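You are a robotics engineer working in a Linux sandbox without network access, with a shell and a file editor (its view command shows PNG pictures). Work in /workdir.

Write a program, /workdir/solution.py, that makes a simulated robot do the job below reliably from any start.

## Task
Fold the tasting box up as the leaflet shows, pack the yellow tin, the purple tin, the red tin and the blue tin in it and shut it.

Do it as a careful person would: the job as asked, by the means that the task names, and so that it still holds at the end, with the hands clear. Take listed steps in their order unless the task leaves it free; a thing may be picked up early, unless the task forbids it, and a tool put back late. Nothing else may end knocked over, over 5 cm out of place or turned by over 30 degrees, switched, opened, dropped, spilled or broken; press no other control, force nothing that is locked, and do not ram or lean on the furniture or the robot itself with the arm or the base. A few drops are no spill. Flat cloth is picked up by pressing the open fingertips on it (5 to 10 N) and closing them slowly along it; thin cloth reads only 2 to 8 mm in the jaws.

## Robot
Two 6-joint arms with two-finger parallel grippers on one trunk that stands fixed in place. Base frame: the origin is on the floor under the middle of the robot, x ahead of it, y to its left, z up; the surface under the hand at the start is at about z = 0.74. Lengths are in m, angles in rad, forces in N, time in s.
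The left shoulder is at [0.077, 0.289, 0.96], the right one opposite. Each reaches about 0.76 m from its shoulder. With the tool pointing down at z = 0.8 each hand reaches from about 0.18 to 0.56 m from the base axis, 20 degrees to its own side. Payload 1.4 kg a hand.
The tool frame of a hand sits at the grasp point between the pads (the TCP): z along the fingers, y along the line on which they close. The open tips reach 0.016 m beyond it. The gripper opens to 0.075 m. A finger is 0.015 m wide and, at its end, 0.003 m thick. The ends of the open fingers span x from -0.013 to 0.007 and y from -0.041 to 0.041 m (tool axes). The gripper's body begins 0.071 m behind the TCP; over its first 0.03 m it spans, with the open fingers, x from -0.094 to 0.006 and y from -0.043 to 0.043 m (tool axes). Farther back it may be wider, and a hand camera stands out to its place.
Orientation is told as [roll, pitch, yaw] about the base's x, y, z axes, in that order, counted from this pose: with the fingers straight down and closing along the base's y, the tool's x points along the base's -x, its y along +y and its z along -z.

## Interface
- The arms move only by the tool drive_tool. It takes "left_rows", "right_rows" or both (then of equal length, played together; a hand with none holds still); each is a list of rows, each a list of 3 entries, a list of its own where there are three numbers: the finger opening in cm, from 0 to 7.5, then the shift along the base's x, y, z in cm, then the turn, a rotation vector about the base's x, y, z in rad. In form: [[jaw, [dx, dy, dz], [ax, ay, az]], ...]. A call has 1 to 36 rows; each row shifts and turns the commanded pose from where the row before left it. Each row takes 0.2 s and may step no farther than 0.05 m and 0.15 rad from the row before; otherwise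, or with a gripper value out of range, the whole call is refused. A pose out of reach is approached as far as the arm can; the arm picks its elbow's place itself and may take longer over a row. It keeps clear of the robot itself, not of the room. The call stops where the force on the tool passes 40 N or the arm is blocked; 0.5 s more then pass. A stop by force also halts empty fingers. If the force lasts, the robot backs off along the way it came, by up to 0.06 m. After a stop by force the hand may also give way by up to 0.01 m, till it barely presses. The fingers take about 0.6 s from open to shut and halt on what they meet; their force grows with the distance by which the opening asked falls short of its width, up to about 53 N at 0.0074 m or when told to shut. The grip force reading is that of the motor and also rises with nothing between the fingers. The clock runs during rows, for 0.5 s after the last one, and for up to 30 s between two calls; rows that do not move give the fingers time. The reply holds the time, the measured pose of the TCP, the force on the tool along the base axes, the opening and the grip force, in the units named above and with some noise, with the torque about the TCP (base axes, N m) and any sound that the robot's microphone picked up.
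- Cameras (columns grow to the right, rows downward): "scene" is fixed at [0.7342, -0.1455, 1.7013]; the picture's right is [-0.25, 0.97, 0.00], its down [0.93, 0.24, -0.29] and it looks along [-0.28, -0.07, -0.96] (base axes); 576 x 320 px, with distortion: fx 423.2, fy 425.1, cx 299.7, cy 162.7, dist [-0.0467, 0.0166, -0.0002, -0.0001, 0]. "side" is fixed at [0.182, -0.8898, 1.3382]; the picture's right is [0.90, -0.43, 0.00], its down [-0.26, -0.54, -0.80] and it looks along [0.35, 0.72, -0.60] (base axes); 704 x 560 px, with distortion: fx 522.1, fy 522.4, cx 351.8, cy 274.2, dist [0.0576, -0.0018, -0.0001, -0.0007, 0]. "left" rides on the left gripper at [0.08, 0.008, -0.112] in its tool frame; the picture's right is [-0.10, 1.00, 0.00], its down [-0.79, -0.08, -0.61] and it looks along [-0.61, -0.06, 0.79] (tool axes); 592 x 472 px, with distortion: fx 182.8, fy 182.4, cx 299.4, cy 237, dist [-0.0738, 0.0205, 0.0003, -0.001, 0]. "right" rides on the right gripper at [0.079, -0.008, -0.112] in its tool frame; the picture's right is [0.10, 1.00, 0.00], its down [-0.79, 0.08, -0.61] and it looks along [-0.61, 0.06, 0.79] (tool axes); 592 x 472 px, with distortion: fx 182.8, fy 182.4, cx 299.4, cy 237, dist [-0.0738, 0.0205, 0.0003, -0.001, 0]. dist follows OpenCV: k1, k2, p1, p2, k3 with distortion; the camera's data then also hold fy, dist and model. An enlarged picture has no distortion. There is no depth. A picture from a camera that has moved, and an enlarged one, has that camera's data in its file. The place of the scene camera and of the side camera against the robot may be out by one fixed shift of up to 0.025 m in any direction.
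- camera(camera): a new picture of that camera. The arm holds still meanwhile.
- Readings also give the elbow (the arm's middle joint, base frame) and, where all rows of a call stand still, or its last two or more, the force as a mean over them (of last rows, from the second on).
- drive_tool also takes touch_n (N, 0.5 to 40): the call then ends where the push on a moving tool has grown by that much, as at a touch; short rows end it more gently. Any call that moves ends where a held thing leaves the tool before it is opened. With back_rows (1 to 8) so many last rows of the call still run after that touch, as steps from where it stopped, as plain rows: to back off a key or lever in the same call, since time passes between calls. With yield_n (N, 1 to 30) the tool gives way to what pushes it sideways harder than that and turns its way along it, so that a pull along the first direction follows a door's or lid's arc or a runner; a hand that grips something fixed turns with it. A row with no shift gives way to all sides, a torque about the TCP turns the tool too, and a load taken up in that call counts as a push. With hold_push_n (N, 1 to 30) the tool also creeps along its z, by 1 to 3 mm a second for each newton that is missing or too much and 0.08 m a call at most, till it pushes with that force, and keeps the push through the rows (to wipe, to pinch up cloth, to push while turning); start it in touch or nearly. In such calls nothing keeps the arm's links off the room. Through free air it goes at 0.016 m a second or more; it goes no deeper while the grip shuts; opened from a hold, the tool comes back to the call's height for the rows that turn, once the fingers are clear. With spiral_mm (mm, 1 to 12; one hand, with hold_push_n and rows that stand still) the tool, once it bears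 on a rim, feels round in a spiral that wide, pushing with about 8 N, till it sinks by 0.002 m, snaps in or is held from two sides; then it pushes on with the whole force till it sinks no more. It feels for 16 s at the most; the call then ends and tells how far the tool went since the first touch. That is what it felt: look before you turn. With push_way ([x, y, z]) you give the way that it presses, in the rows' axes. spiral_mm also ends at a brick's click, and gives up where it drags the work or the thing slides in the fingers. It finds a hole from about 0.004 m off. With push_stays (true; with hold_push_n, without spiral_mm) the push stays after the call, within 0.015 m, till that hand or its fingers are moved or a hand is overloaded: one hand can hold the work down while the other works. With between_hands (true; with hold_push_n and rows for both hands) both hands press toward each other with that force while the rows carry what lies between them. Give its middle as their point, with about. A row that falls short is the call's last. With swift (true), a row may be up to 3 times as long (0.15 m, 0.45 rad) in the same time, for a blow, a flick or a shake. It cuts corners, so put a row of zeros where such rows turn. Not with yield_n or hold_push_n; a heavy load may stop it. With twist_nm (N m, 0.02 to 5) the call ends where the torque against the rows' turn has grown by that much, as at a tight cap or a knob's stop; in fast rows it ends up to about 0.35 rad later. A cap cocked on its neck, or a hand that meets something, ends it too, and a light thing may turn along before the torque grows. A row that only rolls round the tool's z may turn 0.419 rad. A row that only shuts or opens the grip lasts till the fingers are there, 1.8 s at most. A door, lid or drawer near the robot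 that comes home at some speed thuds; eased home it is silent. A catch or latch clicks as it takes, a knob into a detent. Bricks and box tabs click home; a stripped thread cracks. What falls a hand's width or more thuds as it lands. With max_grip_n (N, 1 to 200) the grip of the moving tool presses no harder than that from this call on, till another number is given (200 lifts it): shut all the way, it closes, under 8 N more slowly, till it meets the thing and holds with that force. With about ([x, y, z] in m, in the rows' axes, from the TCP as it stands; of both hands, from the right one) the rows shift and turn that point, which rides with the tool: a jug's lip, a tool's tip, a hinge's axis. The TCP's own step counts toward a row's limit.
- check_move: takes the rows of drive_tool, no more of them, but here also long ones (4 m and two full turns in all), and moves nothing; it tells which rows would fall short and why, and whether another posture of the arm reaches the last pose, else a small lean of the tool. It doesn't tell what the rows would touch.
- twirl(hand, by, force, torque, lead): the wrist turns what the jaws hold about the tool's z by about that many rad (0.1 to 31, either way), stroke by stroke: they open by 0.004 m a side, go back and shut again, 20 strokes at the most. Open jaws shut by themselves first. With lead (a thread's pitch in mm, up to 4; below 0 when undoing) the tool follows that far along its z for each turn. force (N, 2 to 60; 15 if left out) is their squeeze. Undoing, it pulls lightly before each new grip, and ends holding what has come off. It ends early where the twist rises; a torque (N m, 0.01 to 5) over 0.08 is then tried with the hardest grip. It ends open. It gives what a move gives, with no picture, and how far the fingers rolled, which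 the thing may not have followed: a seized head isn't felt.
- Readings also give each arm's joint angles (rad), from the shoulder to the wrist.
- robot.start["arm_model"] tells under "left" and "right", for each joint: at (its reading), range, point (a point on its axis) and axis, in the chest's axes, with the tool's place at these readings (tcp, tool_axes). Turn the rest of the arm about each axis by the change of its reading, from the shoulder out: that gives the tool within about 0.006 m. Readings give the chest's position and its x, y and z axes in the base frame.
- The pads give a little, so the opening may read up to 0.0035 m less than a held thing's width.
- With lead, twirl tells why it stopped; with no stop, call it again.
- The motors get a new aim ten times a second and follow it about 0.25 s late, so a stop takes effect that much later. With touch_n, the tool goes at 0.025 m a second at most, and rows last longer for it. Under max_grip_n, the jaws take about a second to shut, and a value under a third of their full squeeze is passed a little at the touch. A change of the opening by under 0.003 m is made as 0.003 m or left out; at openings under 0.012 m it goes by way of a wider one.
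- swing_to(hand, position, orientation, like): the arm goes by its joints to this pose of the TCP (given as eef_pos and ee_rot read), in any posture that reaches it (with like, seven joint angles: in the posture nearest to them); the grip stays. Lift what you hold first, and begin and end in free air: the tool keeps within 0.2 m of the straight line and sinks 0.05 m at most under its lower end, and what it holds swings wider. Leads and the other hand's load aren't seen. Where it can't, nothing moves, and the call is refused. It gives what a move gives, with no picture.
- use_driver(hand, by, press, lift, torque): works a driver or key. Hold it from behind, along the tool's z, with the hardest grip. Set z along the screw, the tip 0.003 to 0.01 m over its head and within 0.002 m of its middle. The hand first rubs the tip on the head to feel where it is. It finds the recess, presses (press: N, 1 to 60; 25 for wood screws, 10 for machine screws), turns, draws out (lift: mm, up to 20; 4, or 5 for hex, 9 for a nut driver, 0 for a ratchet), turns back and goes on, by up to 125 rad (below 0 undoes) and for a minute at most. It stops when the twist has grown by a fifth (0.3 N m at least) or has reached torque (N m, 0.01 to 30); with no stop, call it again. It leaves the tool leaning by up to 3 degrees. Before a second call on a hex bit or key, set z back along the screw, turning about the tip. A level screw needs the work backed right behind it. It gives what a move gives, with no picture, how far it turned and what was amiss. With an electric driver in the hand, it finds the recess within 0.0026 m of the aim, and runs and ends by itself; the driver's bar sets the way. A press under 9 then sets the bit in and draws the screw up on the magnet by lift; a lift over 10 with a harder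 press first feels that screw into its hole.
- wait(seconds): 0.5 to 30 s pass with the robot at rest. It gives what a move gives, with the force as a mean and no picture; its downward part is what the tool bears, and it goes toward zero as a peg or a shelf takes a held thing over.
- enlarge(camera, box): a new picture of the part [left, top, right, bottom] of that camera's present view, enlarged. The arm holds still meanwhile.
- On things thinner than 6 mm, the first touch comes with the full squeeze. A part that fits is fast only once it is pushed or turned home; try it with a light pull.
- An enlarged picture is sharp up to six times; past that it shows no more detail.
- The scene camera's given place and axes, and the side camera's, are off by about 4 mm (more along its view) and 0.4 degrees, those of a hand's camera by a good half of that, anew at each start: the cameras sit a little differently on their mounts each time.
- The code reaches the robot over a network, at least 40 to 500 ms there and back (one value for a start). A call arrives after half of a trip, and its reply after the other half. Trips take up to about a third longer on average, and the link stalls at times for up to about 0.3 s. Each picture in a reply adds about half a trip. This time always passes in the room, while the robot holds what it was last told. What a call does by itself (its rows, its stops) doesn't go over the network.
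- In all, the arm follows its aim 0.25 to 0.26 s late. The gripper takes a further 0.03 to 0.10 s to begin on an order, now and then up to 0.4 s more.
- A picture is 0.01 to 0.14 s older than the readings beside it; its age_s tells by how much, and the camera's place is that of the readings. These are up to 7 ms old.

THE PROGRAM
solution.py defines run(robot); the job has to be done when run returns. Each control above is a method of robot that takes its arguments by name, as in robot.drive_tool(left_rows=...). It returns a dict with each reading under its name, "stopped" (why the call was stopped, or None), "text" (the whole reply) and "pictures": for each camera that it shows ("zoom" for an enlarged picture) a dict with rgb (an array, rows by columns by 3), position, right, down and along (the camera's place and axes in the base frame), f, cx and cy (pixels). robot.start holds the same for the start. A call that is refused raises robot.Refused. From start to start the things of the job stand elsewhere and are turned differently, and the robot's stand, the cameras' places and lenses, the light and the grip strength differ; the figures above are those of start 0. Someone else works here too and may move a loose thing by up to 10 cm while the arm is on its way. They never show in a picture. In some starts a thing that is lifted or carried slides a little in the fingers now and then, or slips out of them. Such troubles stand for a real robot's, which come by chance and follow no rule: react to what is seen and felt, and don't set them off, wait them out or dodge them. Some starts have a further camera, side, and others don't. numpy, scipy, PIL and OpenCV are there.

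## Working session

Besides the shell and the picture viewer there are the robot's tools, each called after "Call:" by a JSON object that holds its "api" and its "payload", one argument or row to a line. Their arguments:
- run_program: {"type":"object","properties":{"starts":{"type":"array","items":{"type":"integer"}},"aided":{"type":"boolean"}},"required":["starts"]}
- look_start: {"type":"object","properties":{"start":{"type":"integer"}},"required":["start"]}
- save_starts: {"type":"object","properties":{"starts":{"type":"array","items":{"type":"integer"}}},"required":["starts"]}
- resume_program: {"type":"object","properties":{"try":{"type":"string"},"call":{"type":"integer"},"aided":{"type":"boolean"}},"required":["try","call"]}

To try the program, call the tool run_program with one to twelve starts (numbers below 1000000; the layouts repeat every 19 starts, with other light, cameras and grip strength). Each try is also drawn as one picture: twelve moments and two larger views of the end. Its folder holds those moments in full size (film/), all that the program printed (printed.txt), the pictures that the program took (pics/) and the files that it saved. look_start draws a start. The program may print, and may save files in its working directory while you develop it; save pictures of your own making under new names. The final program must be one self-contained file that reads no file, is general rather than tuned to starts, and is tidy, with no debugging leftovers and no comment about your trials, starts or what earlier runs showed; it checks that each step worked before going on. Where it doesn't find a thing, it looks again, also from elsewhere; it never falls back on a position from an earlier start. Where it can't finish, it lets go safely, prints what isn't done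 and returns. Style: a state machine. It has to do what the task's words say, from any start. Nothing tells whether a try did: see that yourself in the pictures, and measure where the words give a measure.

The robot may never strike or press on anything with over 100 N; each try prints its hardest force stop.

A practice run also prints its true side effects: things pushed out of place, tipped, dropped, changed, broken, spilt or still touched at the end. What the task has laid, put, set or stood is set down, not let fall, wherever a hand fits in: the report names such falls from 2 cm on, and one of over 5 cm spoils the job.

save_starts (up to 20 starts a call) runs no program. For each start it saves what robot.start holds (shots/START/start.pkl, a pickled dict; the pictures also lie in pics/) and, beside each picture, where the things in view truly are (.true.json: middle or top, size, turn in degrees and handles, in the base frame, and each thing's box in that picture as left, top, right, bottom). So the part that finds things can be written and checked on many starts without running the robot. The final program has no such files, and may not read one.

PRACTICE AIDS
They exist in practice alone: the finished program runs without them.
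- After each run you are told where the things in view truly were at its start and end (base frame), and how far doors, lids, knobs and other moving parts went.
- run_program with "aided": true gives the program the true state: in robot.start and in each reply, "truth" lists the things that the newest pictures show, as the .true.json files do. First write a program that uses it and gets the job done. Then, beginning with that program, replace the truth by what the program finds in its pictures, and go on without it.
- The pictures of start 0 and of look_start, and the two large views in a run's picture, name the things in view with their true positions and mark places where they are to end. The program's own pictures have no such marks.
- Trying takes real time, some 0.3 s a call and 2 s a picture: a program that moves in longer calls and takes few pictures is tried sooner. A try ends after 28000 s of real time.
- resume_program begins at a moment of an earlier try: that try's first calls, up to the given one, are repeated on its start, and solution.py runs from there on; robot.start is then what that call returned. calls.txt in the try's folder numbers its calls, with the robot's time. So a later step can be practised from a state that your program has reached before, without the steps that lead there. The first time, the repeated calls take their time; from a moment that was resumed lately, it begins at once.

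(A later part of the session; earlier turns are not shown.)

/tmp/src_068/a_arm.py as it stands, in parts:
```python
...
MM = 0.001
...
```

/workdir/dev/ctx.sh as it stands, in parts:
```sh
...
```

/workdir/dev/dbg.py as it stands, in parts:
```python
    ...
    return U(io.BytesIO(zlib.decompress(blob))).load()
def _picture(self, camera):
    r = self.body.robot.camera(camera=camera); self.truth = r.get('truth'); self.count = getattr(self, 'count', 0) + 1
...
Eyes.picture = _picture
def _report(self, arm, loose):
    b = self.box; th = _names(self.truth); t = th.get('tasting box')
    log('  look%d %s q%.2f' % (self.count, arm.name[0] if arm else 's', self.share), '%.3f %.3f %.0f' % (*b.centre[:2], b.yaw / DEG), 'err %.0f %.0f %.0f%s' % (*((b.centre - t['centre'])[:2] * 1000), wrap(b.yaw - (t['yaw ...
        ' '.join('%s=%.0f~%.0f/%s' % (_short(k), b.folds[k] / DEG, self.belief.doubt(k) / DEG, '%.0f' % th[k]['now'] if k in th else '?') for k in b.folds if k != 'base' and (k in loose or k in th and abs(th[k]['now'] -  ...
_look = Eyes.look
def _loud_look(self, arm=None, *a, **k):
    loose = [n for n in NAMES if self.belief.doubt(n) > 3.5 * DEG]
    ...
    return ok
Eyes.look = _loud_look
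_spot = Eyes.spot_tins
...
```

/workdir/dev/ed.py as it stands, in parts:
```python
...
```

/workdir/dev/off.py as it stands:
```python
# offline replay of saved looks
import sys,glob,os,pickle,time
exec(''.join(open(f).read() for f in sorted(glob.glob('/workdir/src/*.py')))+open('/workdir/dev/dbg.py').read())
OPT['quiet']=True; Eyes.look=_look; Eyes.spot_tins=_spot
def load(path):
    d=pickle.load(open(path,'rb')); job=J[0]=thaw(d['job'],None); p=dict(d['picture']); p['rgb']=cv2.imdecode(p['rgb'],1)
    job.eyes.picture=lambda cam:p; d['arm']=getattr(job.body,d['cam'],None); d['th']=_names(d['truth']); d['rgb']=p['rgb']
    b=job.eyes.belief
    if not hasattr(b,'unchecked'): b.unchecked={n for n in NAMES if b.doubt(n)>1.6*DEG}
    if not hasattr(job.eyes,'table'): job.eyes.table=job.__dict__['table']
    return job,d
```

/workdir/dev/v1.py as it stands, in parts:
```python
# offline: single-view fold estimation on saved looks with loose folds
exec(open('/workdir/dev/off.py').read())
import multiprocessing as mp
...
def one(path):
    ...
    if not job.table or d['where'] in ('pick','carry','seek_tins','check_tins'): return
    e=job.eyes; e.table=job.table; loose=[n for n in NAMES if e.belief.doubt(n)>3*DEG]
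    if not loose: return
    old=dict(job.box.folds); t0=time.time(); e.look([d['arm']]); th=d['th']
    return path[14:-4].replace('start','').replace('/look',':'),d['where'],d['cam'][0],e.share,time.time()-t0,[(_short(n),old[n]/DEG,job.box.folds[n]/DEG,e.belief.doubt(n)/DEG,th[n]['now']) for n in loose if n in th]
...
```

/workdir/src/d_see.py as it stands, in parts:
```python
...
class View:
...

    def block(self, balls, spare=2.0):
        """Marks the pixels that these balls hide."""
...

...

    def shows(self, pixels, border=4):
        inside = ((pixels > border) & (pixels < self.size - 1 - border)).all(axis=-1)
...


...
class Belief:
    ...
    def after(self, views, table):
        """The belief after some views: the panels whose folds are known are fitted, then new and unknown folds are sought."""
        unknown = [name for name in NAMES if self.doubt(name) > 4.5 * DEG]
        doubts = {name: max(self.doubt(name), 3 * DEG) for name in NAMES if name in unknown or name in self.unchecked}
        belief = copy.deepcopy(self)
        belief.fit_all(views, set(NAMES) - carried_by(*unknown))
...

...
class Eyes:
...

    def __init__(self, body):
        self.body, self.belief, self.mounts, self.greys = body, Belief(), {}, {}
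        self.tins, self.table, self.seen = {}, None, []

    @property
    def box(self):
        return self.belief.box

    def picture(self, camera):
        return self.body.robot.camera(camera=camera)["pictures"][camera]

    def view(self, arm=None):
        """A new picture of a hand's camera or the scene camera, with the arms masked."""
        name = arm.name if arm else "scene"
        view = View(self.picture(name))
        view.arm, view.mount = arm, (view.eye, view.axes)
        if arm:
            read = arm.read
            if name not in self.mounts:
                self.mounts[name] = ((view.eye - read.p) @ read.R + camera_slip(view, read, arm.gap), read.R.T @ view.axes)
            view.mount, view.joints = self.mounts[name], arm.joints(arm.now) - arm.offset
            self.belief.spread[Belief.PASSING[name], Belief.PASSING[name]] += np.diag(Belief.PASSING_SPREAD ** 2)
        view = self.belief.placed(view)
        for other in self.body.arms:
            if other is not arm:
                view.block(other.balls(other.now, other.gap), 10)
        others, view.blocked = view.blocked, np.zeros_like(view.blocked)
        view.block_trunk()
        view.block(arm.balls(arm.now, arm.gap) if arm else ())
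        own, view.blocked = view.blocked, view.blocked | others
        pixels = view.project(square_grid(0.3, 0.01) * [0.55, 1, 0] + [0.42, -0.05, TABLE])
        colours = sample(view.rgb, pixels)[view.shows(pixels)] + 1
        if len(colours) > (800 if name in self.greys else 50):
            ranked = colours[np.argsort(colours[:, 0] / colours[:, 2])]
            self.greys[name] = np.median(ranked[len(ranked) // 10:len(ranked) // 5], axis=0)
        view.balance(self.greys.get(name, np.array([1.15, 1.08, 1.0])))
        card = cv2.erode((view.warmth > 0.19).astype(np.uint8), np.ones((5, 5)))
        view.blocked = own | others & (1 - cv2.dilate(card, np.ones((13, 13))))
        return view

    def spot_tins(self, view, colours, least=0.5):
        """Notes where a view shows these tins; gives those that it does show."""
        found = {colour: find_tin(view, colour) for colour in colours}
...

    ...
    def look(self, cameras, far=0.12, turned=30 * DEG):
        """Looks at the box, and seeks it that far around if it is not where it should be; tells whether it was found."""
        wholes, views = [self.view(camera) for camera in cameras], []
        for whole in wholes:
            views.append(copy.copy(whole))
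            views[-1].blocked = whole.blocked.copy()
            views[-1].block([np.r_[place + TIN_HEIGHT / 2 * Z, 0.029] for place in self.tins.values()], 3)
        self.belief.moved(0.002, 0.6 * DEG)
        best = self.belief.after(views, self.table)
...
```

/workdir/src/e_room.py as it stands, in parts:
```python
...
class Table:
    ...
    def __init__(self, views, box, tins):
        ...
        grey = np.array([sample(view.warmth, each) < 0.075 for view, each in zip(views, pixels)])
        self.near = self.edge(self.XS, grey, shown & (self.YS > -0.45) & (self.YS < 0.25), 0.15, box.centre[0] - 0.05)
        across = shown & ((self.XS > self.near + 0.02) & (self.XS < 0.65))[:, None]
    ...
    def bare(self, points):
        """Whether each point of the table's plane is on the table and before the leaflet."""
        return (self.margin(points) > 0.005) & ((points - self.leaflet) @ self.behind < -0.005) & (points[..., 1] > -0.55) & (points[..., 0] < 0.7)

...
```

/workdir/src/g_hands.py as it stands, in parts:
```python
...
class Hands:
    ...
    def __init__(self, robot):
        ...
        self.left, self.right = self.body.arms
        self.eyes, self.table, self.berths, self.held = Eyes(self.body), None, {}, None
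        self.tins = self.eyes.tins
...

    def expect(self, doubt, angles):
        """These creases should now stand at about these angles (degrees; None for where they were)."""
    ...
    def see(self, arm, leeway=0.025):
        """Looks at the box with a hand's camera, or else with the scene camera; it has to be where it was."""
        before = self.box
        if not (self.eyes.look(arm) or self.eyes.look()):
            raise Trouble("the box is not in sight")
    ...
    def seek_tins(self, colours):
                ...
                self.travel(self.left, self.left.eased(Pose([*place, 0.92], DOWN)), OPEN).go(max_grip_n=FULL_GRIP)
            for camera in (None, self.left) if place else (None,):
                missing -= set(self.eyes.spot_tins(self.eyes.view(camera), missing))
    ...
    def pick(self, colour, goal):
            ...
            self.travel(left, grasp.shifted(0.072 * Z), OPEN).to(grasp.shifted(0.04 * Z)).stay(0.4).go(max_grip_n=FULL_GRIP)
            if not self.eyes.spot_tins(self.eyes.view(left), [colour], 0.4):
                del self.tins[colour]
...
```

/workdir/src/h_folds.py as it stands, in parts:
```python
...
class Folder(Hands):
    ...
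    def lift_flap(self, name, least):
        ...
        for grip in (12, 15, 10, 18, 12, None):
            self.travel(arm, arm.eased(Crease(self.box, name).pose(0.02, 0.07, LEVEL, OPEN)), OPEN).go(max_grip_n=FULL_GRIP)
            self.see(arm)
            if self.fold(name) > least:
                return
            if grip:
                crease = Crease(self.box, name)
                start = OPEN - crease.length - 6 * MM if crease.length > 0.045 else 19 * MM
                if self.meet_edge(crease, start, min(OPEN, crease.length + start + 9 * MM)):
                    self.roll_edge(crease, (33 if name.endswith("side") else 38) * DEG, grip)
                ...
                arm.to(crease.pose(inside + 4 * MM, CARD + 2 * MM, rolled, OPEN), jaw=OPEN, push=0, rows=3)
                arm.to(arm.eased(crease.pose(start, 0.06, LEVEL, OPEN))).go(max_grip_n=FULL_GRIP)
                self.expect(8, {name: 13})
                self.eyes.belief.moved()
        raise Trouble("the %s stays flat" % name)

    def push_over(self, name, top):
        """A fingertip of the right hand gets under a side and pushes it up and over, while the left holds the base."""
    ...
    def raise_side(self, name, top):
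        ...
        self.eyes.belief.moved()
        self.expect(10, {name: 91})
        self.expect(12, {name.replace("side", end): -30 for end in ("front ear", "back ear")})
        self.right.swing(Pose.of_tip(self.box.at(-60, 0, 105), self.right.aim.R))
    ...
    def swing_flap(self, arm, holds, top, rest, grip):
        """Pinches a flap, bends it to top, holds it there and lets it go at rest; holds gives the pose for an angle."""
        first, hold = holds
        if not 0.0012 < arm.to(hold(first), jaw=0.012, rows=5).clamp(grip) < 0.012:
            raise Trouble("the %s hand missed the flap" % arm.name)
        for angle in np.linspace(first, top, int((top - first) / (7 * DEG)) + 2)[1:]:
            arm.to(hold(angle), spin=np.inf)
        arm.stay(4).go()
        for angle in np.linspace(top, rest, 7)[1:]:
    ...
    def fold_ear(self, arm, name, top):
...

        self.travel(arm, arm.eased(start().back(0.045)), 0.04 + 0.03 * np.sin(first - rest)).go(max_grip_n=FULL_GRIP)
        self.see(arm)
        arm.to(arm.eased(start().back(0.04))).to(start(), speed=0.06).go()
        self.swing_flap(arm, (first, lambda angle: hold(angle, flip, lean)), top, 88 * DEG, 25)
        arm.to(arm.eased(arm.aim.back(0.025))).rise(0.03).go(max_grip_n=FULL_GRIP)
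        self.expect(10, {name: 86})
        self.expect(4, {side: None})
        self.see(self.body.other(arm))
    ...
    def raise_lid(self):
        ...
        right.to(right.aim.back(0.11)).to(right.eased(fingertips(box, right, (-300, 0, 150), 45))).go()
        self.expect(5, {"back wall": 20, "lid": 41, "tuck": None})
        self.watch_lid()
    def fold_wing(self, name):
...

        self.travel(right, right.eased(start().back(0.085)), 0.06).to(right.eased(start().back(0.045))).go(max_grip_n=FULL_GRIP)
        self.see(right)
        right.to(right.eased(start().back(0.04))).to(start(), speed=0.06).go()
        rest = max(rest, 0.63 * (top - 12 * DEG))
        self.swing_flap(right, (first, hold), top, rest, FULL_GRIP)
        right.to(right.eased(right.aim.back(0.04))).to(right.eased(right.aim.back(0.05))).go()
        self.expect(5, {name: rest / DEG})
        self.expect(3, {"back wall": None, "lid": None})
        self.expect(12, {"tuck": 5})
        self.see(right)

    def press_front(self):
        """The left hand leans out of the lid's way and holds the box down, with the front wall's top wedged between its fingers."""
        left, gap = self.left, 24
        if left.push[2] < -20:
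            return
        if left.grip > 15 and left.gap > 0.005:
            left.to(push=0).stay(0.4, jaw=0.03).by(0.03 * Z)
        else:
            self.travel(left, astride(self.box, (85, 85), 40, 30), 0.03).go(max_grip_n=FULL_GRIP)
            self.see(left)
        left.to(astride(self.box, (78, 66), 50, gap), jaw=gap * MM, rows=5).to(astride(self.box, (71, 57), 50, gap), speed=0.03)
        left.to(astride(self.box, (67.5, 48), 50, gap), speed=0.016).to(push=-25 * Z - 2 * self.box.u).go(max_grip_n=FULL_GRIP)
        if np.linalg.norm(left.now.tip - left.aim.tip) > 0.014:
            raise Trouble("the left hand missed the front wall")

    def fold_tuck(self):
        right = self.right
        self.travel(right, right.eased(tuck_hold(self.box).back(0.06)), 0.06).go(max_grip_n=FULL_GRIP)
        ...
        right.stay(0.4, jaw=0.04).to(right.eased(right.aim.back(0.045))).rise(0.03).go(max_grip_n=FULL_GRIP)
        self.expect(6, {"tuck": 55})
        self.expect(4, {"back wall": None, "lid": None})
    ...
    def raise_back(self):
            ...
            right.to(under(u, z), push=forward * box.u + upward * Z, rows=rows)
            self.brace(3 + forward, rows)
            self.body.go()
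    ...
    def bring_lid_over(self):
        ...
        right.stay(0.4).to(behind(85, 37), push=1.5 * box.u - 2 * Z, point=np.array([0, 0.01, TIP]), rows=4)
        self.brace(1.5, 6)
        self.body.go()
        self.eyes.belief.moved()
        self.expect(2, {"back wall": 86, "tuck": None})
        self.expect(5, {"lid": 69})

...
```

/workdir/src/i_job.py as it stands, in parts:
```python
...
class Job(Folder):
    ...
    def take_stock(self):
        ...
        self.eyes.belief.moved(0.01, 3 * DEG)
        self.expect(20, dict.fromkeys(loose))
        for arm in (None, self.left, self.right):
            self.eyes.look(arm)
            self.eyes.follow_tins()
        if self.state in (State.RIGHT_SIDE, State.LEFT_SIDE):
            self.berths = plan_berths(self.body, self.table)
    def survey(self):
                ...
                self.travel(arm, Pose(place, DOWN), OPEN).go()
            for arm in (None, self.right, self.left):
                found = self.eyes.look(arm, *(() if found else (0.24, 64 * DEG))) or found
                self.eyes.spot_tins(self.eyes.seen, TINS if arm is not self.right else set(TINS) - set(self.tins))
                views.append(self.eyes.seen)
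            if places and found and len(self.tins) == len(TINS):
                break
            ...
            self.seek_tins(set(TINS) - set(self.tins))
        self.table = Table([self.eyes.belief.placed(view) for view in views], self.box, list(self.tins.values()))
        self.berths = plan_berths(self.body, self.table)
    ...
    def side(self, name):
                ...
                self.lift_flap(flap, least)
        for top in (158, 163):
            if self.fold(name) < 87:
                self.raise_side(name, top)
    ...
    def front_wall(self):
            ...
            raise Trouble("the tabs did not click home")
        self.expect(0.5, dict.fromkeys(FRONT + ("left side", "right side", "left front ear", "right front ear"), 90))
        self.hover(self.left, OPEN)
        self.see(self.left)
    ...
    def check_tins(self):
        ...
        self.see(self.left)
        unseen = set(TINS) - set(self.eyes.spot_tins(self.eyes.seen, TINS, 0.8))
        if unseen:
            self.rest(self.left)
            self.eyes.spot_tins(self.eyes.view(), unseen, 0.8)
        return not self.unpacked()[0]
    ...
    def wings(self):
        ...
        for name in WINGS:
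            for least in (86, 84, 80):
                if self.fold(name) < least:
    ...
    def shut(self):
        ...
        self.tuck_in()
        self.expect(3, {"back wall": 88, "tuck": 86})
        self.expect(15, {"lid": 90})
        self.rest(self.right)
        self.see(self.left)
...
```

View /tmp/m.png

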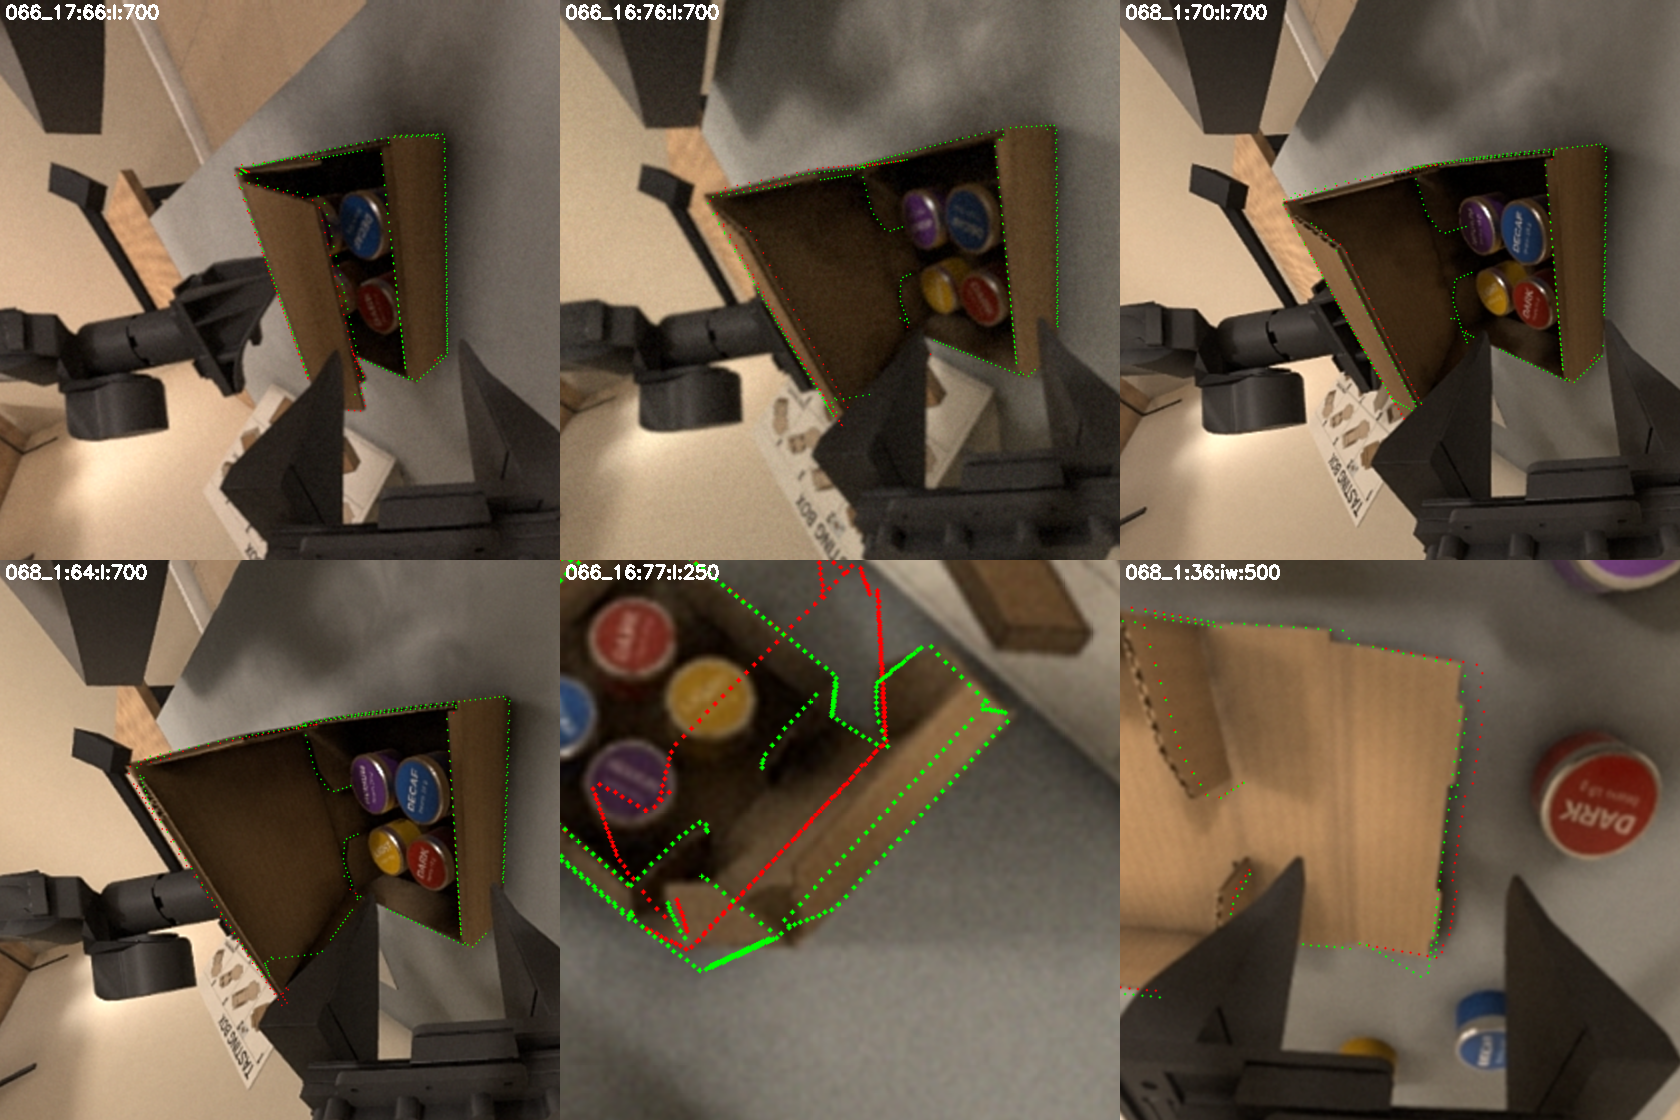

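```bash
cd /workdir && cat > solution.py <<'E'
import numpy as np, cv2
def run(robot):
    p = robot.start["pictures"]["scene"]
    print({k: (np.round(v, 3).tolist() if k not in ("rgb", "model") else np.shape(v)) for k, v in p.items()})
    for i, box in enumerate([[150, 60, 438, 220], [200, 60, 360, 220], [-20, 250, 140, 340]]):
        try:
            r = robot.enlarge(camera="scene", box=box)
        except robot.Refused as e:
            print("refused", e); continue
        z = r["pictures"]["zoom"]
        print(list(r)[:3], r.get("t"), {k: (np.round(v, 3).tolist() if k not in ("rgb", "model") else np.shape(v)) for k, v in z.items()})
        cv2.imwrite("z%d.png" % i, z["rgb"][..., ::-1])
E
```

```text
(no output)
```

Call:
{"api": "run_program", "payload": {
  "starts": [2]
}}

```text
start 2: the program ran to its end; ended at 1 s after 3 calls; force stops 0; side effects: none; picture: runs/069_start2/film.png
truly, at the start (base frame, m): tasting box middle [0.26, -0.112, 0.741], turned 168.0 degrees; tin middle [0.197, 0.199, 0.756], turned 34.0 degrees; tasting box inside top [0.259, -0.114, 0.743], turned 168.0 degrees; tin middle [0.385, 0.149, 0.756], turned 64.0 degrees; tin middle [0.493, 0.134, 0.756], turned -61.0 degrees; tin middle [0.192, 0.298, 0.756], turned -169.0 degrees; tasting box front wall middle [0.282, -0.008, 0.741], turned to -0.0 degrees (shut 90.0, open 0.0); tasting box wall top middle [0.288, 0.02, 0.741], turned to -0.0 degrees (shut 90.0, open 0.0); tasting box right side middle [0.155, -0.09, 0.741], turned to -0.0 degrees (shut 90.0, open 0.0); tasting box right front ear middle [0.178, 0.015, 0.741], turned to -0.0 degrees (shut 90.0, open 0.0); tasting box left side middle [0.364, -0.135, 0.741], turned to -0.0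 degrees (shut 90.0, open 0.0); tasting box inner wall middle [0.294, 0.047, 0.741], turned to -0.0 degrees (shut 90.0, open 0.0); tasting box left front ear middle [0.386, -0.03, 0.741], turned to -0.0 degrees (shut 90.0, open 0.0); tasting box back wall middle [0.237, -0.217, 0.741], turned to -0.0 degrees (shut 90.0, open 0.0); tasting box right back ear middle [0.133, -0.194, 0.741], turned to 0.0 degrees (shut 90.0, open 0.0); tasting box left back ear middle [0.341, -0.239, 0.741], turned to 0.0 degrees (shut 90.0, open 0.0)
truly, at the end (base frame, m): tasting box middle [0.26, -0.112, 0.741], turned 168.0 degrees; tin middle [0.197, 0.199, 0.756], turned 34.0 degrees; tasting box inside top [0.259, -0.114, 0.743], turned 168.0 degrees; tin middle [0.385, 0.149, 0.756], turned 64.0 degrees; tin middle [0.493, 0.134, 0.756], turned -61.0 degrees; tin middle [0.192, 0.298, 0.756], turned -169.0 degrees; tasting box front wall middle [0.282, -0.008, 0.741], turned to -0.0 degrees (shut 90.0, open 0.0); tasting box wall top middle [0.288, 0.02, 0.741], turned to -0.0 degrees (shut 90.0, open 0.0); tasting box right side middle [0.155, -0.09, 0.741], turned to -0.0 degrees (shut 90.0, open 0.0); tasting box right front ear middle [0.178, 0.015, 0.741], turned to -0.0 degrees (shut 90.0, open 0.0); tasting box left side middle [0.364, -0.135, 0.741], turned to -0.0 degrees (shut 90.0, open 0.0); tasting box inner wall middle [0.294, 0.047, 0.741], turned to -0.0 degrees (shut 90.0, open 0.0); tasting box left front ear middle [0.386, -0.03, 0.741], turned to -0.0 degrees (shut 90.0, open 0.0); tasting box back wall middle [0.237, -0.217, 0.741], turned to -0.0 degrees (shut 90.0, open 0.0); tasting box right back ear middle [0.133, -0.194, 0.741], turned to 0.0 degrees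 (shut 90.0, open 0.0); tasting box left back ear middle [0.341, -0.239, 0.741], turned to 0.0 degrees (shut 90.0, open 0.0)
truly, parts that move: tasting box front wall turns from 90 (shut) to 0 (open) degrees: -0 at the start, -0 to -0 on the way, -0 at the end; tasting box wall top turns from 90 (shut) to 0 (open) degrees: -0 at the start, -0 to -0 on the way, -0 at the end; tasting box right side turns from 90 (shut) to 0 (open) degrees: -0 at the start, -0 to -0 on the way, -0 at the end; tasting box right front ear turns from 90 (shut) to 0 (open) degrees: -0 at the start, -0 to -0 on the way, -0 at the end; tasting box left side turns from 90 (shut) to 0 (open) degrees: -0 at the start, -0 to -0 on the way, -0 at the end; tasting box inner wall turns from 90 (shut) to 0 (open) degrees: -0 at the start, -0 to -0 on the way, -0 at the end; tasting box left front ear turns from 90 (shut) to 0 (open) degrees: -0 at the start, -0 to -0 on the way, -0 at the end; tasting box back wall turns from 90 (shut) to 0 (open) degrees: -0 at the start, -0 to -0 on the way, -0 at the end
{'position': [0.436, -0.216, 1.757], 'right': [0.746, 0.666, 0.0], 'down': [0.644, -0.721, -0.256], 'along': [-0.17, 0.191, -0.967], 'f': 241.4, 'cx': 299.7, 'cy': 162.7, 'fy': 242.5, 'dist': [-0.047, 0.017, -0.0, -0.0, 0.0], 'model': (), 'age_s': 0.022, 'rgb': (320, 576, 3)}
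['stopped', 'text', '1.96 times; it has an f, cx and cy of its own'] None {'position': [0.436, -0.216, 1.757], 'right': [0.746, 0.666, 0.0], 'down': [0.644, -0.721, -0.256], 'along': [-0.17, 0.191, -0.967], 'f': 472.7, 'cx': 299.5, 'cy': 205.3, 'age_s': 0.039, 'rgb': (320, 576, 3)}
['stopped', 'text', '1.98 times; it has an f, cx and cy of its own'] None {'position': [0.436, -0.216, 1.757], 'right': [0.746, 0.666, 0.0], 'down': [0.644, -0.721, -0.256], 'along': [-0.17, 0.191, -0.967], 'f': 478.8, 'cx': 327.7, 'cy': 205.6, 'age_s': 0.034, 'rgb': (320, 576, 3)}
refused -20 is not a number from 0 to 576
```

```bash
cd /workdir && cat > /tmp/e.py <<'E'
exec(open('/workdir/dev/ed.py').read())
sub(E,"> -0.55)","> -0.45)")
sub(D,'''        unknown = [name for name in NAMES if self.doubt(name) > 4.5 * DEG]
        doubts = {name: max(self.doubt(name), 3 * DEG) for name in NAMES if name in unknown or name in self.unchecked}
''','''        doubts = {name: max(self.doubt(name), 3 * DEG) for name in NAMES if self.doubt(name) > 4.5 * DEG or name in self.unchecked}
        unknown = [name for name in doubts if doubts[name] > 9 * DEG]
''')
between(D,'    def picture(self, camera):','    def spot_tins(','''    def picture(self, camera):
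        if camera != "zoom":
            return self.body.robot.camera(camera=camera)["pictures"][camera]
        view = self.belief.placed(self.overview or self.view("scene"))
        pixels, margin = view.project(self.box.rims()), 0.06 * view.focal[0]
        window = np.r_[np.clip(pixels.min(axis=0) - margin, 0, view.size - 40), np.clip(pixels.max(axis=0) + margin, 40, view.size)]
        return self.body.robot.enlarge(camera="scene", box=window.round().tolist())["pictures"]["zoom"]

    def view(self, camera):
        """A new picture of a hand's camera, the scene camera or its "zoom" on the box, with the robot masked."""
        view = View(self.picture(camera))
        view.arm, view.mount = getattr(self.body, camera, None), (view.eye, view.axes)
        if arm := view.arm:
            read = arm.read
            if camera not in self.mounts:
                self.mounts[camera] = ((view.eye - read.p) @ read.R + camera_slip(view, read, arm.gap), read.R.T @ view.axes)
            view.mount, view.joints = self.mounts[camera], arm.joints(arm.now) - arm.offset
            self.belief.spread[Belief.PASSING[camera], Belief.PASSING[camera]] += np.diag(Belief.PASSING_SPREAD ** 2)
        view = self.belief.placed(view)
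        near = view.trunk() | view.hidden(arm.balls(arm.now, arm.gap) if arm else (), 2)
        far = view.hidden(np.vstack([other.balls(other.now, other.gap) for other in self.body.arms if other is not arm]), 10)
        view.blocked = near | far
        pixels = view.project(square_grid(0.3, 0.01) * [0.55, 1, 0] + [0.42, -0.05, TABLE])
        colours = sample(view.rgb, pixels)[view.shows(pixels)] + 1
        if camera != "zoom" and len(colours) > (800 if camera in self.greys else 50):
            ranked = colours[np.argsort(colours[:, 0] / colours[:, 2])]
            self.greys[camera] = np.median(ranked[len(ranked) // 10:len(ranked) // 5], axis=0)
        view.balance(self.greys.get(camera if arm else "scene", np.array([1.15, 1.08, 1.0])))
        card = cv2.erode((view.warmth > 0.19).astype(np.uint8), np.ones((5, 5)))
        view.blocked = near | far & (1 - cv2.dilate(card, np.ones((13, 13))))
        self.overview = view if camera == "scene" else self.overview
        return view

''')
sub(D,"self.tins, self.table, self.seen = {}, None, []","self.tins, self.table, self.overview, self.seen = {}, None, None, []")
between(D,'    def block(self, balls','    def shows(','''    def hidden(self, balls, spare):
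        """The pixels that these balls hide, with so many mm to spare."""
        mask, angles = np.zeros_like(self.blocked), np.arange(12) * np.pi / 6
        for ball in balls:
            local = (ball[:3] - self.eye) @ self.axes
            far = np.linalg.norm(local)
            if far < ball[3] + 0.02 or local[2] < 0.1 * far:
                continue
            a = unit(np.cross(ball[:3] - self.eye, self.axes[:, 0] + 0.37 * self.axes[:, 1]))
            b = unit(np.cross(ball[:3] - self.eye, a))
            ring = ball[:3] + (ball[3] + spare * MM) * (np.outer(np.cos(angles), a) + np.outer(np.sin(angles), b))
            cv2.fillConvexPoly(mask, np.round(self.project(ring)).astype(np.int32), 1)
        return mask

    def trunk(self):
        """The pixels that the beam in front of the robot hides."""
        mask = np.zeros_like(self.blocked)
        for y in np.arange(-0.42, 0.41, 0.04):
            for x in (0.02, 0.08):
                corners = np.array([(x + a, y + b, z) for a in (0, 0.062) for b in (0, 0.04) for z in (0.78, 0.842)])
                if (((corners - self.eye) @ self.axes[:, 2]) > 0.02).all():
                    cv2.fillConvexPoly(mask, cv2.convexHull(np.round(self.project(corners)).astype(np.int32)), 1)
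        return mask

''')
sub(D,'''        wholes, views = [self.view(camera) for camera in cameras], []
        for whole in wholes:
            views.append(copy.copy(whole))
            views[-1].blocked = whole.blocked.copy()
            views[-1].block([np.r_[place + TIN_HEIGHT / 2 * Z, 0.029] for place in self.tins.values()], 3)
''','''        wholes = [self.view(camera) for camera in cameras]
        views = [copy.copy(whole) for whole in wholes]
        for view in views:
            view.blocked = view.blocked | view.hidden([np.r_[place + TIN_HEIGHT / 2 * Z, 0.029] for place in self.tins.values()], 3)
''')
# hands
sub(G,'''        self.eyes, self.table, self.berths, self.held = Eyes(self.body), None, {}, None''','''        self.eyes, self.berths, self.held = Eyes(self.body), {}, None''')
sub(G,'''    def expect(self, doubt, angles):''','''    @property
    def table(self):
        return self.eyes.table

    def expect(self, doubt, angles):''')
sub(G,'''        """Looks at the box with a hand's camera, or else with the scene camera; it has to be where it was."""''','''        """Looks at the box from above and with a hand's camera; it has to be where it was."""''')
sub(G,"(self.eyes.look(arm) or self.eyes.look())",'(self.eyes.look(["zoom", arm.name]) or self.eyes.look(["scene"]))')
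sub(G,"for camera in (None, self.left) if place else (None,):",'for camera in ("scene", "left") if place else ("scene",):')
sub(G,"self.eyes.view(left)",'self.eyes.view("left")',2)
# job
sub(I,'''        self.expect(20, dict.fromkeys(loose))
        for arm in (None, self.left, self.right):
            self.eyes.look(arm)
            self.eyes.follow_tins()
''','''        for cameras in (["scene"], ["zoom", "left", "right"]):
            self.expect(20, dict.fromkeys(loose))
            self.eyes.look(cameras)
            self.eyes.follow_tins()
''')
sub(I,'''            for arm in (None, self.right, self.left):
                found = self.eyes.look(arm, *(() if found else (0.24, 64 * DEG))) or found
                self.eyes.spot_tins(self.eyes.seen, TINS if arm is not self.right else set(TINS) - set(self.tins))
                views.append(self.eyes.seen)
''','''            for camera in ("scene", "right", "left"):
                found = self.eyes.look([camera], *(() if found else (0.24, 64 * DEG))) or found
                views += self.eyes.seen
                self.eyes.spot_tins(views[-1], set(TINS) - set(self.tins) if camera == "right" else TINS)
''')
sub(I,"self.table = Table(","self.eyes.table = Table(")
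sub(I,"self.eyes.spot_tins(self.eyes.seen, TINS, 0.8)","self.eyes.spot_tins(self.eyes.seen[-1], TINS, 0.8)")
sub(I,"self.eyes.view(), unseen",'self.eyes.view("zoom"), unseen')
sub(I,'''        for top in (158, 163):
            if self.fold(name) < 87:''','''        for top in (158, 163) if name == "right side" else (163, 166):
            if self.fold(name) < 86:''')
sub(I,'''        self.expect(0.5, dict.fromkeys(FRONT + ("left side", "right side", "left front ear", "right front ear"), 90))
''','''        self.expect(0.5, dict.fromkeys(("front wall", "left side", "right side", "left front ear", "right front ear"), 90))
        self.expect(0.5, {"wall top": 95, "inner wall": 85})
''')
sub(I,"for least in (86, 84, 80):","for least in (87.5, 87.5, 85):")
sub(I,'''        self.expect(3, {"back wall": 88, "tuck": 86})
        self.expect(15, {"lid": 90})
''','''        self.expect(2, {"back wall": 88, "tuck": 85})
        self.expect(4, {"lid": 94})
''')
# folds
sub(H,'''            self.travel(arm, arm.eased(Crease(self.box, name).pose(0.02, 0.07, LEVEL, OPEN)), OPEN).go(max_grip_n=FULL_GRIP)
            self.see(arm)
            if self.fold(name) > least:
                return
            if grip:
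                crease''','''            if self.fold(name) > least:
                return
            if grip:
                self.travel(arm, arm.eased(Crease(self.box, name).pose(0.02, 0.07, LEVEL, OPEN)), OPEN).go(max_grip_n=FULL_GRIP)
                self.see(arm)
                crease''')
sub(H,'''                arm.to(arm.eased(crease.pose(start, 0.06, LEVEL, OPEN))).go(max_grip_n=FULL_GRIP)
                self.expect(8, {name: 13})
                self.eyes.belief.moved()
''','''                arm.to(arm.eased(crease.pose(start, 0.06, LEVEL, OPEN))).go(max_grip_n=FULL_GRIP)
                self.travel(arm, arm.eased(crease.pose(0.13, 0.075, 12 * DEG, OPEN))).stay(0.4).go()
                self.expect(7, {name: 10})
                self.eyes.belief.moved()
                self.see(arm)
''')
sub(H,'''        self.expect(10, {name: 91})
        self.expect(12, {name.replace("side", end): -30 for end in ("front ear", "back ear")})''','''        self.expect(2.5, {name: 91})
        self.expect(10, {name.replace("side", end): -33 for end in ("front ear", "back ear")})''')
sub(H,'''        first, hold = holds
        if not 0.0012 < arm.to(hold(first), jaw=0.012, rows=5).clamp(grip) < 0.012:
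            raise''','''        first, hold = holds
        for _ in range(2):
            if arm.grip < 0.6 * min(grip, 30) or arm.gap < 0.0012:
                arm.to(hold(first), jaw=0.012, rows=5).clamp(grip)
        if not 0.0012 < arm.gap < 0.012:
            raise''')
sub(H,"            if arm.grip < 0.6 * min(grip, 30) or arm.gap < 0.0012:\n","            if arm.grip < 0.6 * min(grip, 30):\n")
sub(H,'''        self.travel(arm, arm.eased(start().back(0.045)), 0.04 + 0.03 * np.sin(first - rest)).go(max_grip_n=FULL_GRIP)
        self.see(arm)
''','''        self.travel(arm, arm.eased(start().back(0.045)), 0.04 + 0.03 * np.sin(first - rest)).go(max_grip_n=FULL_GRIP)
        self.expect(6, {name: None})
        self.see(arm)
''')
sub(H,'''        self.expect(10, {name: 86})
        self.expect(4, {side: None})''','''        self.expect(2, {name: 85, side: 86})''')
sub(H,'''        self.expect(5, {"back wall": 20, "lid": 41, "tuck": None})''','''        self.expect(8, {"back wall": 21, "lid": 35})
        self.expect(4, {"tuck": None})''')
sub(H,'''.to(right.eased(start().back(0.045))).go(max_grip_n=FULL_GRIP)
        self.see(right)''','''.to(right.eased(start().back(0.045))).go(max_grip_n=FULL_GRIP)
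        self.expect(4, dict.fromkeys(("back wall", "lid", name)))
        self.see(right)''')
sub(H,'''        rest = max(rest, 0.63 * (top - 12 * DEG))
        self.swing_flap(right, (first, hold), top, rest, FULL_GRIP)
''','''        rest = max(rest, 0.625 * (top - 12 * DEG))
        self.swing_flap(right, (first, hold), top, rest, FULL_GRIP)
''')
sub(H,'''        self.expect(5, {name: rest / DEG})
        self.expect(3, {"back wall": None, "lid": None})
        self.expect(12, {"tuck": 5})
''','''        self.expect(1, {name: rest / DEG})
        self.expect(3, {"back wall": None, "lid": None, "tuck": None if self.fold("tuck") > 35 else -2})
''')
sub(H,'''        self.expect(6, {"tuck": 55})''','''        self.expect(2, {"tuck": 53})''')
sub(H,'''        self.expect(2, {"back wall": 86, "tuck": None})
        self.expect(5, {"lid": 69})''','''        self.expect(2, {"back wall": 88, "tuck": None})
        self.expect(5, {"lid": 66})''')
between(H,'    def press_front(self):','    def fold_tuck(','''    def press_front(self):
        """The left hand leans out of the lid's way and holds the box down, with its shut fingers over the front wall."""
        left = self.left
        if left.push[2] < -20:
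            return
        if left.grip > 15 and left.gap > 0.005:
            left.to(push=0).stay(0.4, jaw=0.03).by(0.03 * Z)
        else:
            self.travel(left, astride(self.box, (85, 85), 40, 0), 0).go(max_grip_n=FULL_GRIP)
            self.see(left)
        left.to(astride(self.box, (66, 62), 55, 0), jaw=0, rows=5).to(astride(self.box, (64, 50), 55, 0), speed=0.04)
        left.to(astride(self.box, (63, 42), 55, 0), speed=0.016)
        left.to(push=-25 * Z - 5 * self.box.u, point=(TIP - 0.024) * Z).go(max_grip_n=FULL_GRIP)
        if np.linalg.norm(left.now.tip - left.aim.tip) > 0.014:
            raise Trouble("the left hand missed the front wall")

''')
sub(H,"self.brace(3 + forward,","self.brace(5 + forward,",2)
sub(H,"self.brace(1.5, 6)","self.brace(4, 6)")
# dbg
f='/workdir/dev/dbg.py'
between(f,'def _picture(self, camera):','def _report(','''_pic = Eyes.picture
class _Spy:
    def __init__(self, robot): self.r = robot
    def __getattr__(self, n):
        def call(**k):
            r = getattr(self.r, n)(**k); _TRUTH[:] = r.get('truth') or []; return r
        return call
_TRUTH = []; _GROUP = [None, []]
def _picture(self, camera):
    if camera == 'zoom' and not self.overview: self.view('scene')
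    robot = self.body.robot; blob = freeze(J[0]); self.body.robot = _Spy(robot)
    try: out = _pic(self, camera)
    finally: self.body.robot = robot
    self.count = getattr(self, 'count', 0) + 1; self.truth = list(_TRUTH); _GROUP[1] += self.truth
    p = dict(out); p['rgb'] = cv2.imencode('.png', p['rgb'])[1]
    pickle.dump(dict(cam=camera, picture=p, truth=self.truth, job=blob, where=_where(), group=_GROUP[0]), open('look%03d.pkl' % self.count, 'wb'))
    return out
Eyes.picture = _picture
''')
sub(f,"b = self.box; th = _names(self.truth); t","b = self.box; th = _names(_GROUP[1]); t")
sub(f,"(self.count, arm.name[0] if arm else 's', self.share)","(self.count - len(arm) + 1, ''.join(c[0] for c in arm), self.share)")
between(f,'def _loud_look(','Eyes.look = _loud_look','''def _loud_look(self, cameras, *a, **k):
    loose = [n for n in NAMES if self.belief.doubt(n) > 4.5 * DEG or n in self.belief.unchecked and self.belief.doubt(n) > 0.6 * DEG]
    if 'zoom' in cameras and not self.overview: self.view('scene')
    _GROUP[:] = (getattr(self, 'count', 0) + 1, list(cameras), a), []
    ok = _look(self, cameras, *a, **k); _report(self, cameras, loose); _GROUP[0] = None
    if OPT['fix']:
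        for n, t in _names(_GROUP[1]).items():
            if 'now' in t and n in NAMES and abs(t['now'] - self.box.folds[n] / DEG) > 4: self.belief.expect(n, t['now'], 1.5)
    return ok
''')
open('/workdir/dev/off.py','w').write('''# offline replay of saved looks
import sys,glob,os,pickle,time
exec(''.join(open(f).read() for f in sorted(glob.glob('/workdir/src/*.py')))+open('/workdir/dev/dbg.py').read())
OPT['quiet']=True; Eyes.look=_look; Eyes.spot_tins=_spot
def load(path):
    """gives job, d; d['cams'] for job.eyes.look(d['cams'],*d['args']); d['first'] says whether this picture begins a look"""
    d=pickle.load(open(path,'rb')); job=J[0]=thaw(d['job'],None); n=int(path[-7:-4]); g=d.get('group'); P={}; T=[]
    d['first']=bool(g and g[0]==n); d['cams'],d['args']=g[1:] if d['first'] else ([d['cam']],())
    for i,c in enumerate(d['cams']):
        e=pickle.load(open(path[:-7]+'%03d.pkl'%(n+i),'rb')); P[c]=dict(e['picture'],rgb=cv2.imdecode(e['picture']['rgb'],1)); T+=e['truth'] or []
    job.eyes.picture=lambda cam:P[cam]; d['arm']=getattr(job.body,d['cam'],None); d['th']=_names(T); d['rgb']=P[d['cam']]['rgb']; d['P']=P
    b=job.eyes.belief
    if not hasattr(b,'unchecked'): b.unchecked={n for n in NAMES if b.doubt(n)>1.6*DEG}; job.eyes.table=job.__dict__['table']; job.eyes.overview=None; d['first']=True
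    return job,d
''')
sub('/workdir/dev/v1.py',"e=job.eyes; e.table=job.table; loose=[n for n in NAMES if e.belief.doubt(n)>3*DEG]","e=job.eyes; loose=[n for n in NAMES if e.belief.doubt(n)>4.5*DEG or n in e.belief.unchecked]")
sub('/workdir/dev/v1.py',"if not loose: return","if not loose or not d['first']: return")
sub('/workdir/dev/v1.py',"e.look([d['arm']])","e.look(d['cams'],*d['args'])")
E
python3 /tmp/e.py; export OMP_NUM_THREADS=1; python3 dev/v1.py 066,068 | grep -v "fe -30"; sh dev/ctx.sh 066_start16 "TROUBLE front_ears" 8; sh dev/ctx.sh 066_start2 "TROUBLE front_ears" 8; sh dev/ctx.sh 066_start8 "TROUBLE" 8
```

```text
294 looks 455 folds; >4 85 >8 44 >15 21 time 0.7012924791193332 3.5780467987060547
066_1:037 lift_flap r q0.83 iw 19>11~5/-0
066_1:038 lift_flap r q0.94 iw 19>11~5/0
066_1:039 lift_flap r q0.72 iw 19>11~4/1
066_14:052 fold_wing r q0.88 t 5>17~4/-2
066_14:058 shut l q0.91 t 86>116~5/85
066_16:044 ears r q0.76 lfe 97>97~2/84
066_16:077 take_stock s q0.80 bw 87>18~7/43
066_17:056 lift_flap r q0.90 t 19>14~4/0
066_17:060 fold_wing r q0.70 l 37>68~4/37 t 5>25~4/-3
066_17:062 fold_wing r q0.81 l 40>44~1/38
066_17:067 shut l q0.86 t 86>116~5/85
066_2:041 lift_flap r q0.81 iw 19>13~5/-0
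066_2:042 lift_flap r q0.87 iw 19>15~6/-0
066_3:062 shut l q0.79 l 90>89~5/95 t 86>116~5/85
066_5:060 fold_wing r q0.80 t 5>27~4/-3
066_5:062 fold_wing r q0.79 t 5>10~4/-2
066_5:066 shut l q0.88 t 86>108~5/85
066_6:026 fold_ear l q0.87 rs 94>92~1/86
066_6:054 lift_flap r q0.90 t 19>14~4/3
066_6:058 fold_wing r q0.86 t 5>15~4/-3
066_6:060 fold_wing r q0.83 t 5>4~4/-3
066_6:064 shut l q0.81 t 86>104~5/85
066_8:063 fold_wing r q0.81 l 41>45~2/37 t 5>-14~4/-3
066_8:069 shut l q0.82 t 86>104~5/85
066_9:059 fold_wing r q0.84 t 5>12~4/-2
066_9:065 shut l q0.86 t 86>108~5/85
068_1:036 lift_flap r q0.80 iw 13>17~3/9
068_1:064 tuck_in l q0.91 bw 86>56~2/87 l 69>65~2/36
068_1:065 take_stock s q0.88 bw 88>30~7/44
068_1:069 watch_lid r q0.63 t 82>82~3/52
068_1:070 tuck_in l q0.81 bw 86>48~3/90 l 69>79~3/41 lw 46>46~3/80
068_1:071 take_stock s q0.86 bw 87>25~7/46
!! travel<fold_ear l [0.244 0.026 0.815] {'joint': -21}
 483 fold_ear L g65.1/0 at 104,123,73 off 7,10,-2
  look40 l q0.97 0.360 -0.068 92 err 9 1 0 
!! fold_ear l [0.246 0.03  0.791] {'joint': -20}
!! fold_ear l [0.249 0.034 0.771] {'joint': -19}
 485 fold_ear L g64.8/0 at 107,120,49 off 1,12,18
!! swing_flap<fold_ear l [0.269 0.039 0.773] {'joint': -13}
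 490 swing_flap<fold_ear L g0.0/17 at 117,80,33 off 4,7,-0
TROUBLE front_ears t490 ['ears', 'fold_ear', 'swing_flap']: the left hand missed the flap
!! travel<fold_ear l [0.236 0.011 0.818] {'joint': -4}
 387 fold_ear L g65.0/0 at 100,119,72 off 2,6,-3
  look32 l q0.95 0.329 -0.089 84 err 6 0 1 
!! fold_ear l [0.228 0.021 0.81 ] {'joint': -14}
!! fold_ear l [0.231 0.025 0.791] {'joint': -12}
!! fold_ear l [0.233 0.027 0.781] {'joint': -11, 'trunk': -1}
   * t388 left hand out of reach, approached as far as the arm can: row 3 (row 3: the arm would meet the robot's body; s
 388 fold_ear L g65.0/0 at 101,115,61 off -6,8,30
TROUBLE front_ears t388 ['fold_ear', 'go', 'go']: the left hand fell short
 385 drag L g0.0/39 at 265,143,165 off 1,-1,1
 386 drag R g0.0/34 at -167,1,72 off 3,1,-1
 389 drag L g0.0/39 at 118,-0,75 off 3,-0,2
 390 drag L g0.0/39 at 117,-2,16 off 2,-2,3 R g0.0/35 at -169,-1,15 off 1,-1,2
   * t392 stops so far: 1, the hardest at 40 N stopped in row 6 (left hand): the force on the tool passed its limit at 40 N (the readings are from after the 
     stop l cmd-read [ -7.944   8.906 -21.369] [ 0.056  0.017 -0.007][ 0.2 -0.8 -0.4] gap 0.0 0.1
     stop r cmd-read [ -4.32   -7.592 -14.429] [-0.038  0.001  0.004][-1.1  0.9  1. ] gap 0.0 35.1
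 392 drag L g0.0/0 at 119,-1,3 off 0,0,0 R g0.0/35 at -169,0,4 off 0,0,0
TROUBLE front_wall t392 ['make_room', 'drag', 'go']: stopped in row 6 (left hand): the force on the tool passed its limit at 40 N (the readings are from after the stop); the c
```

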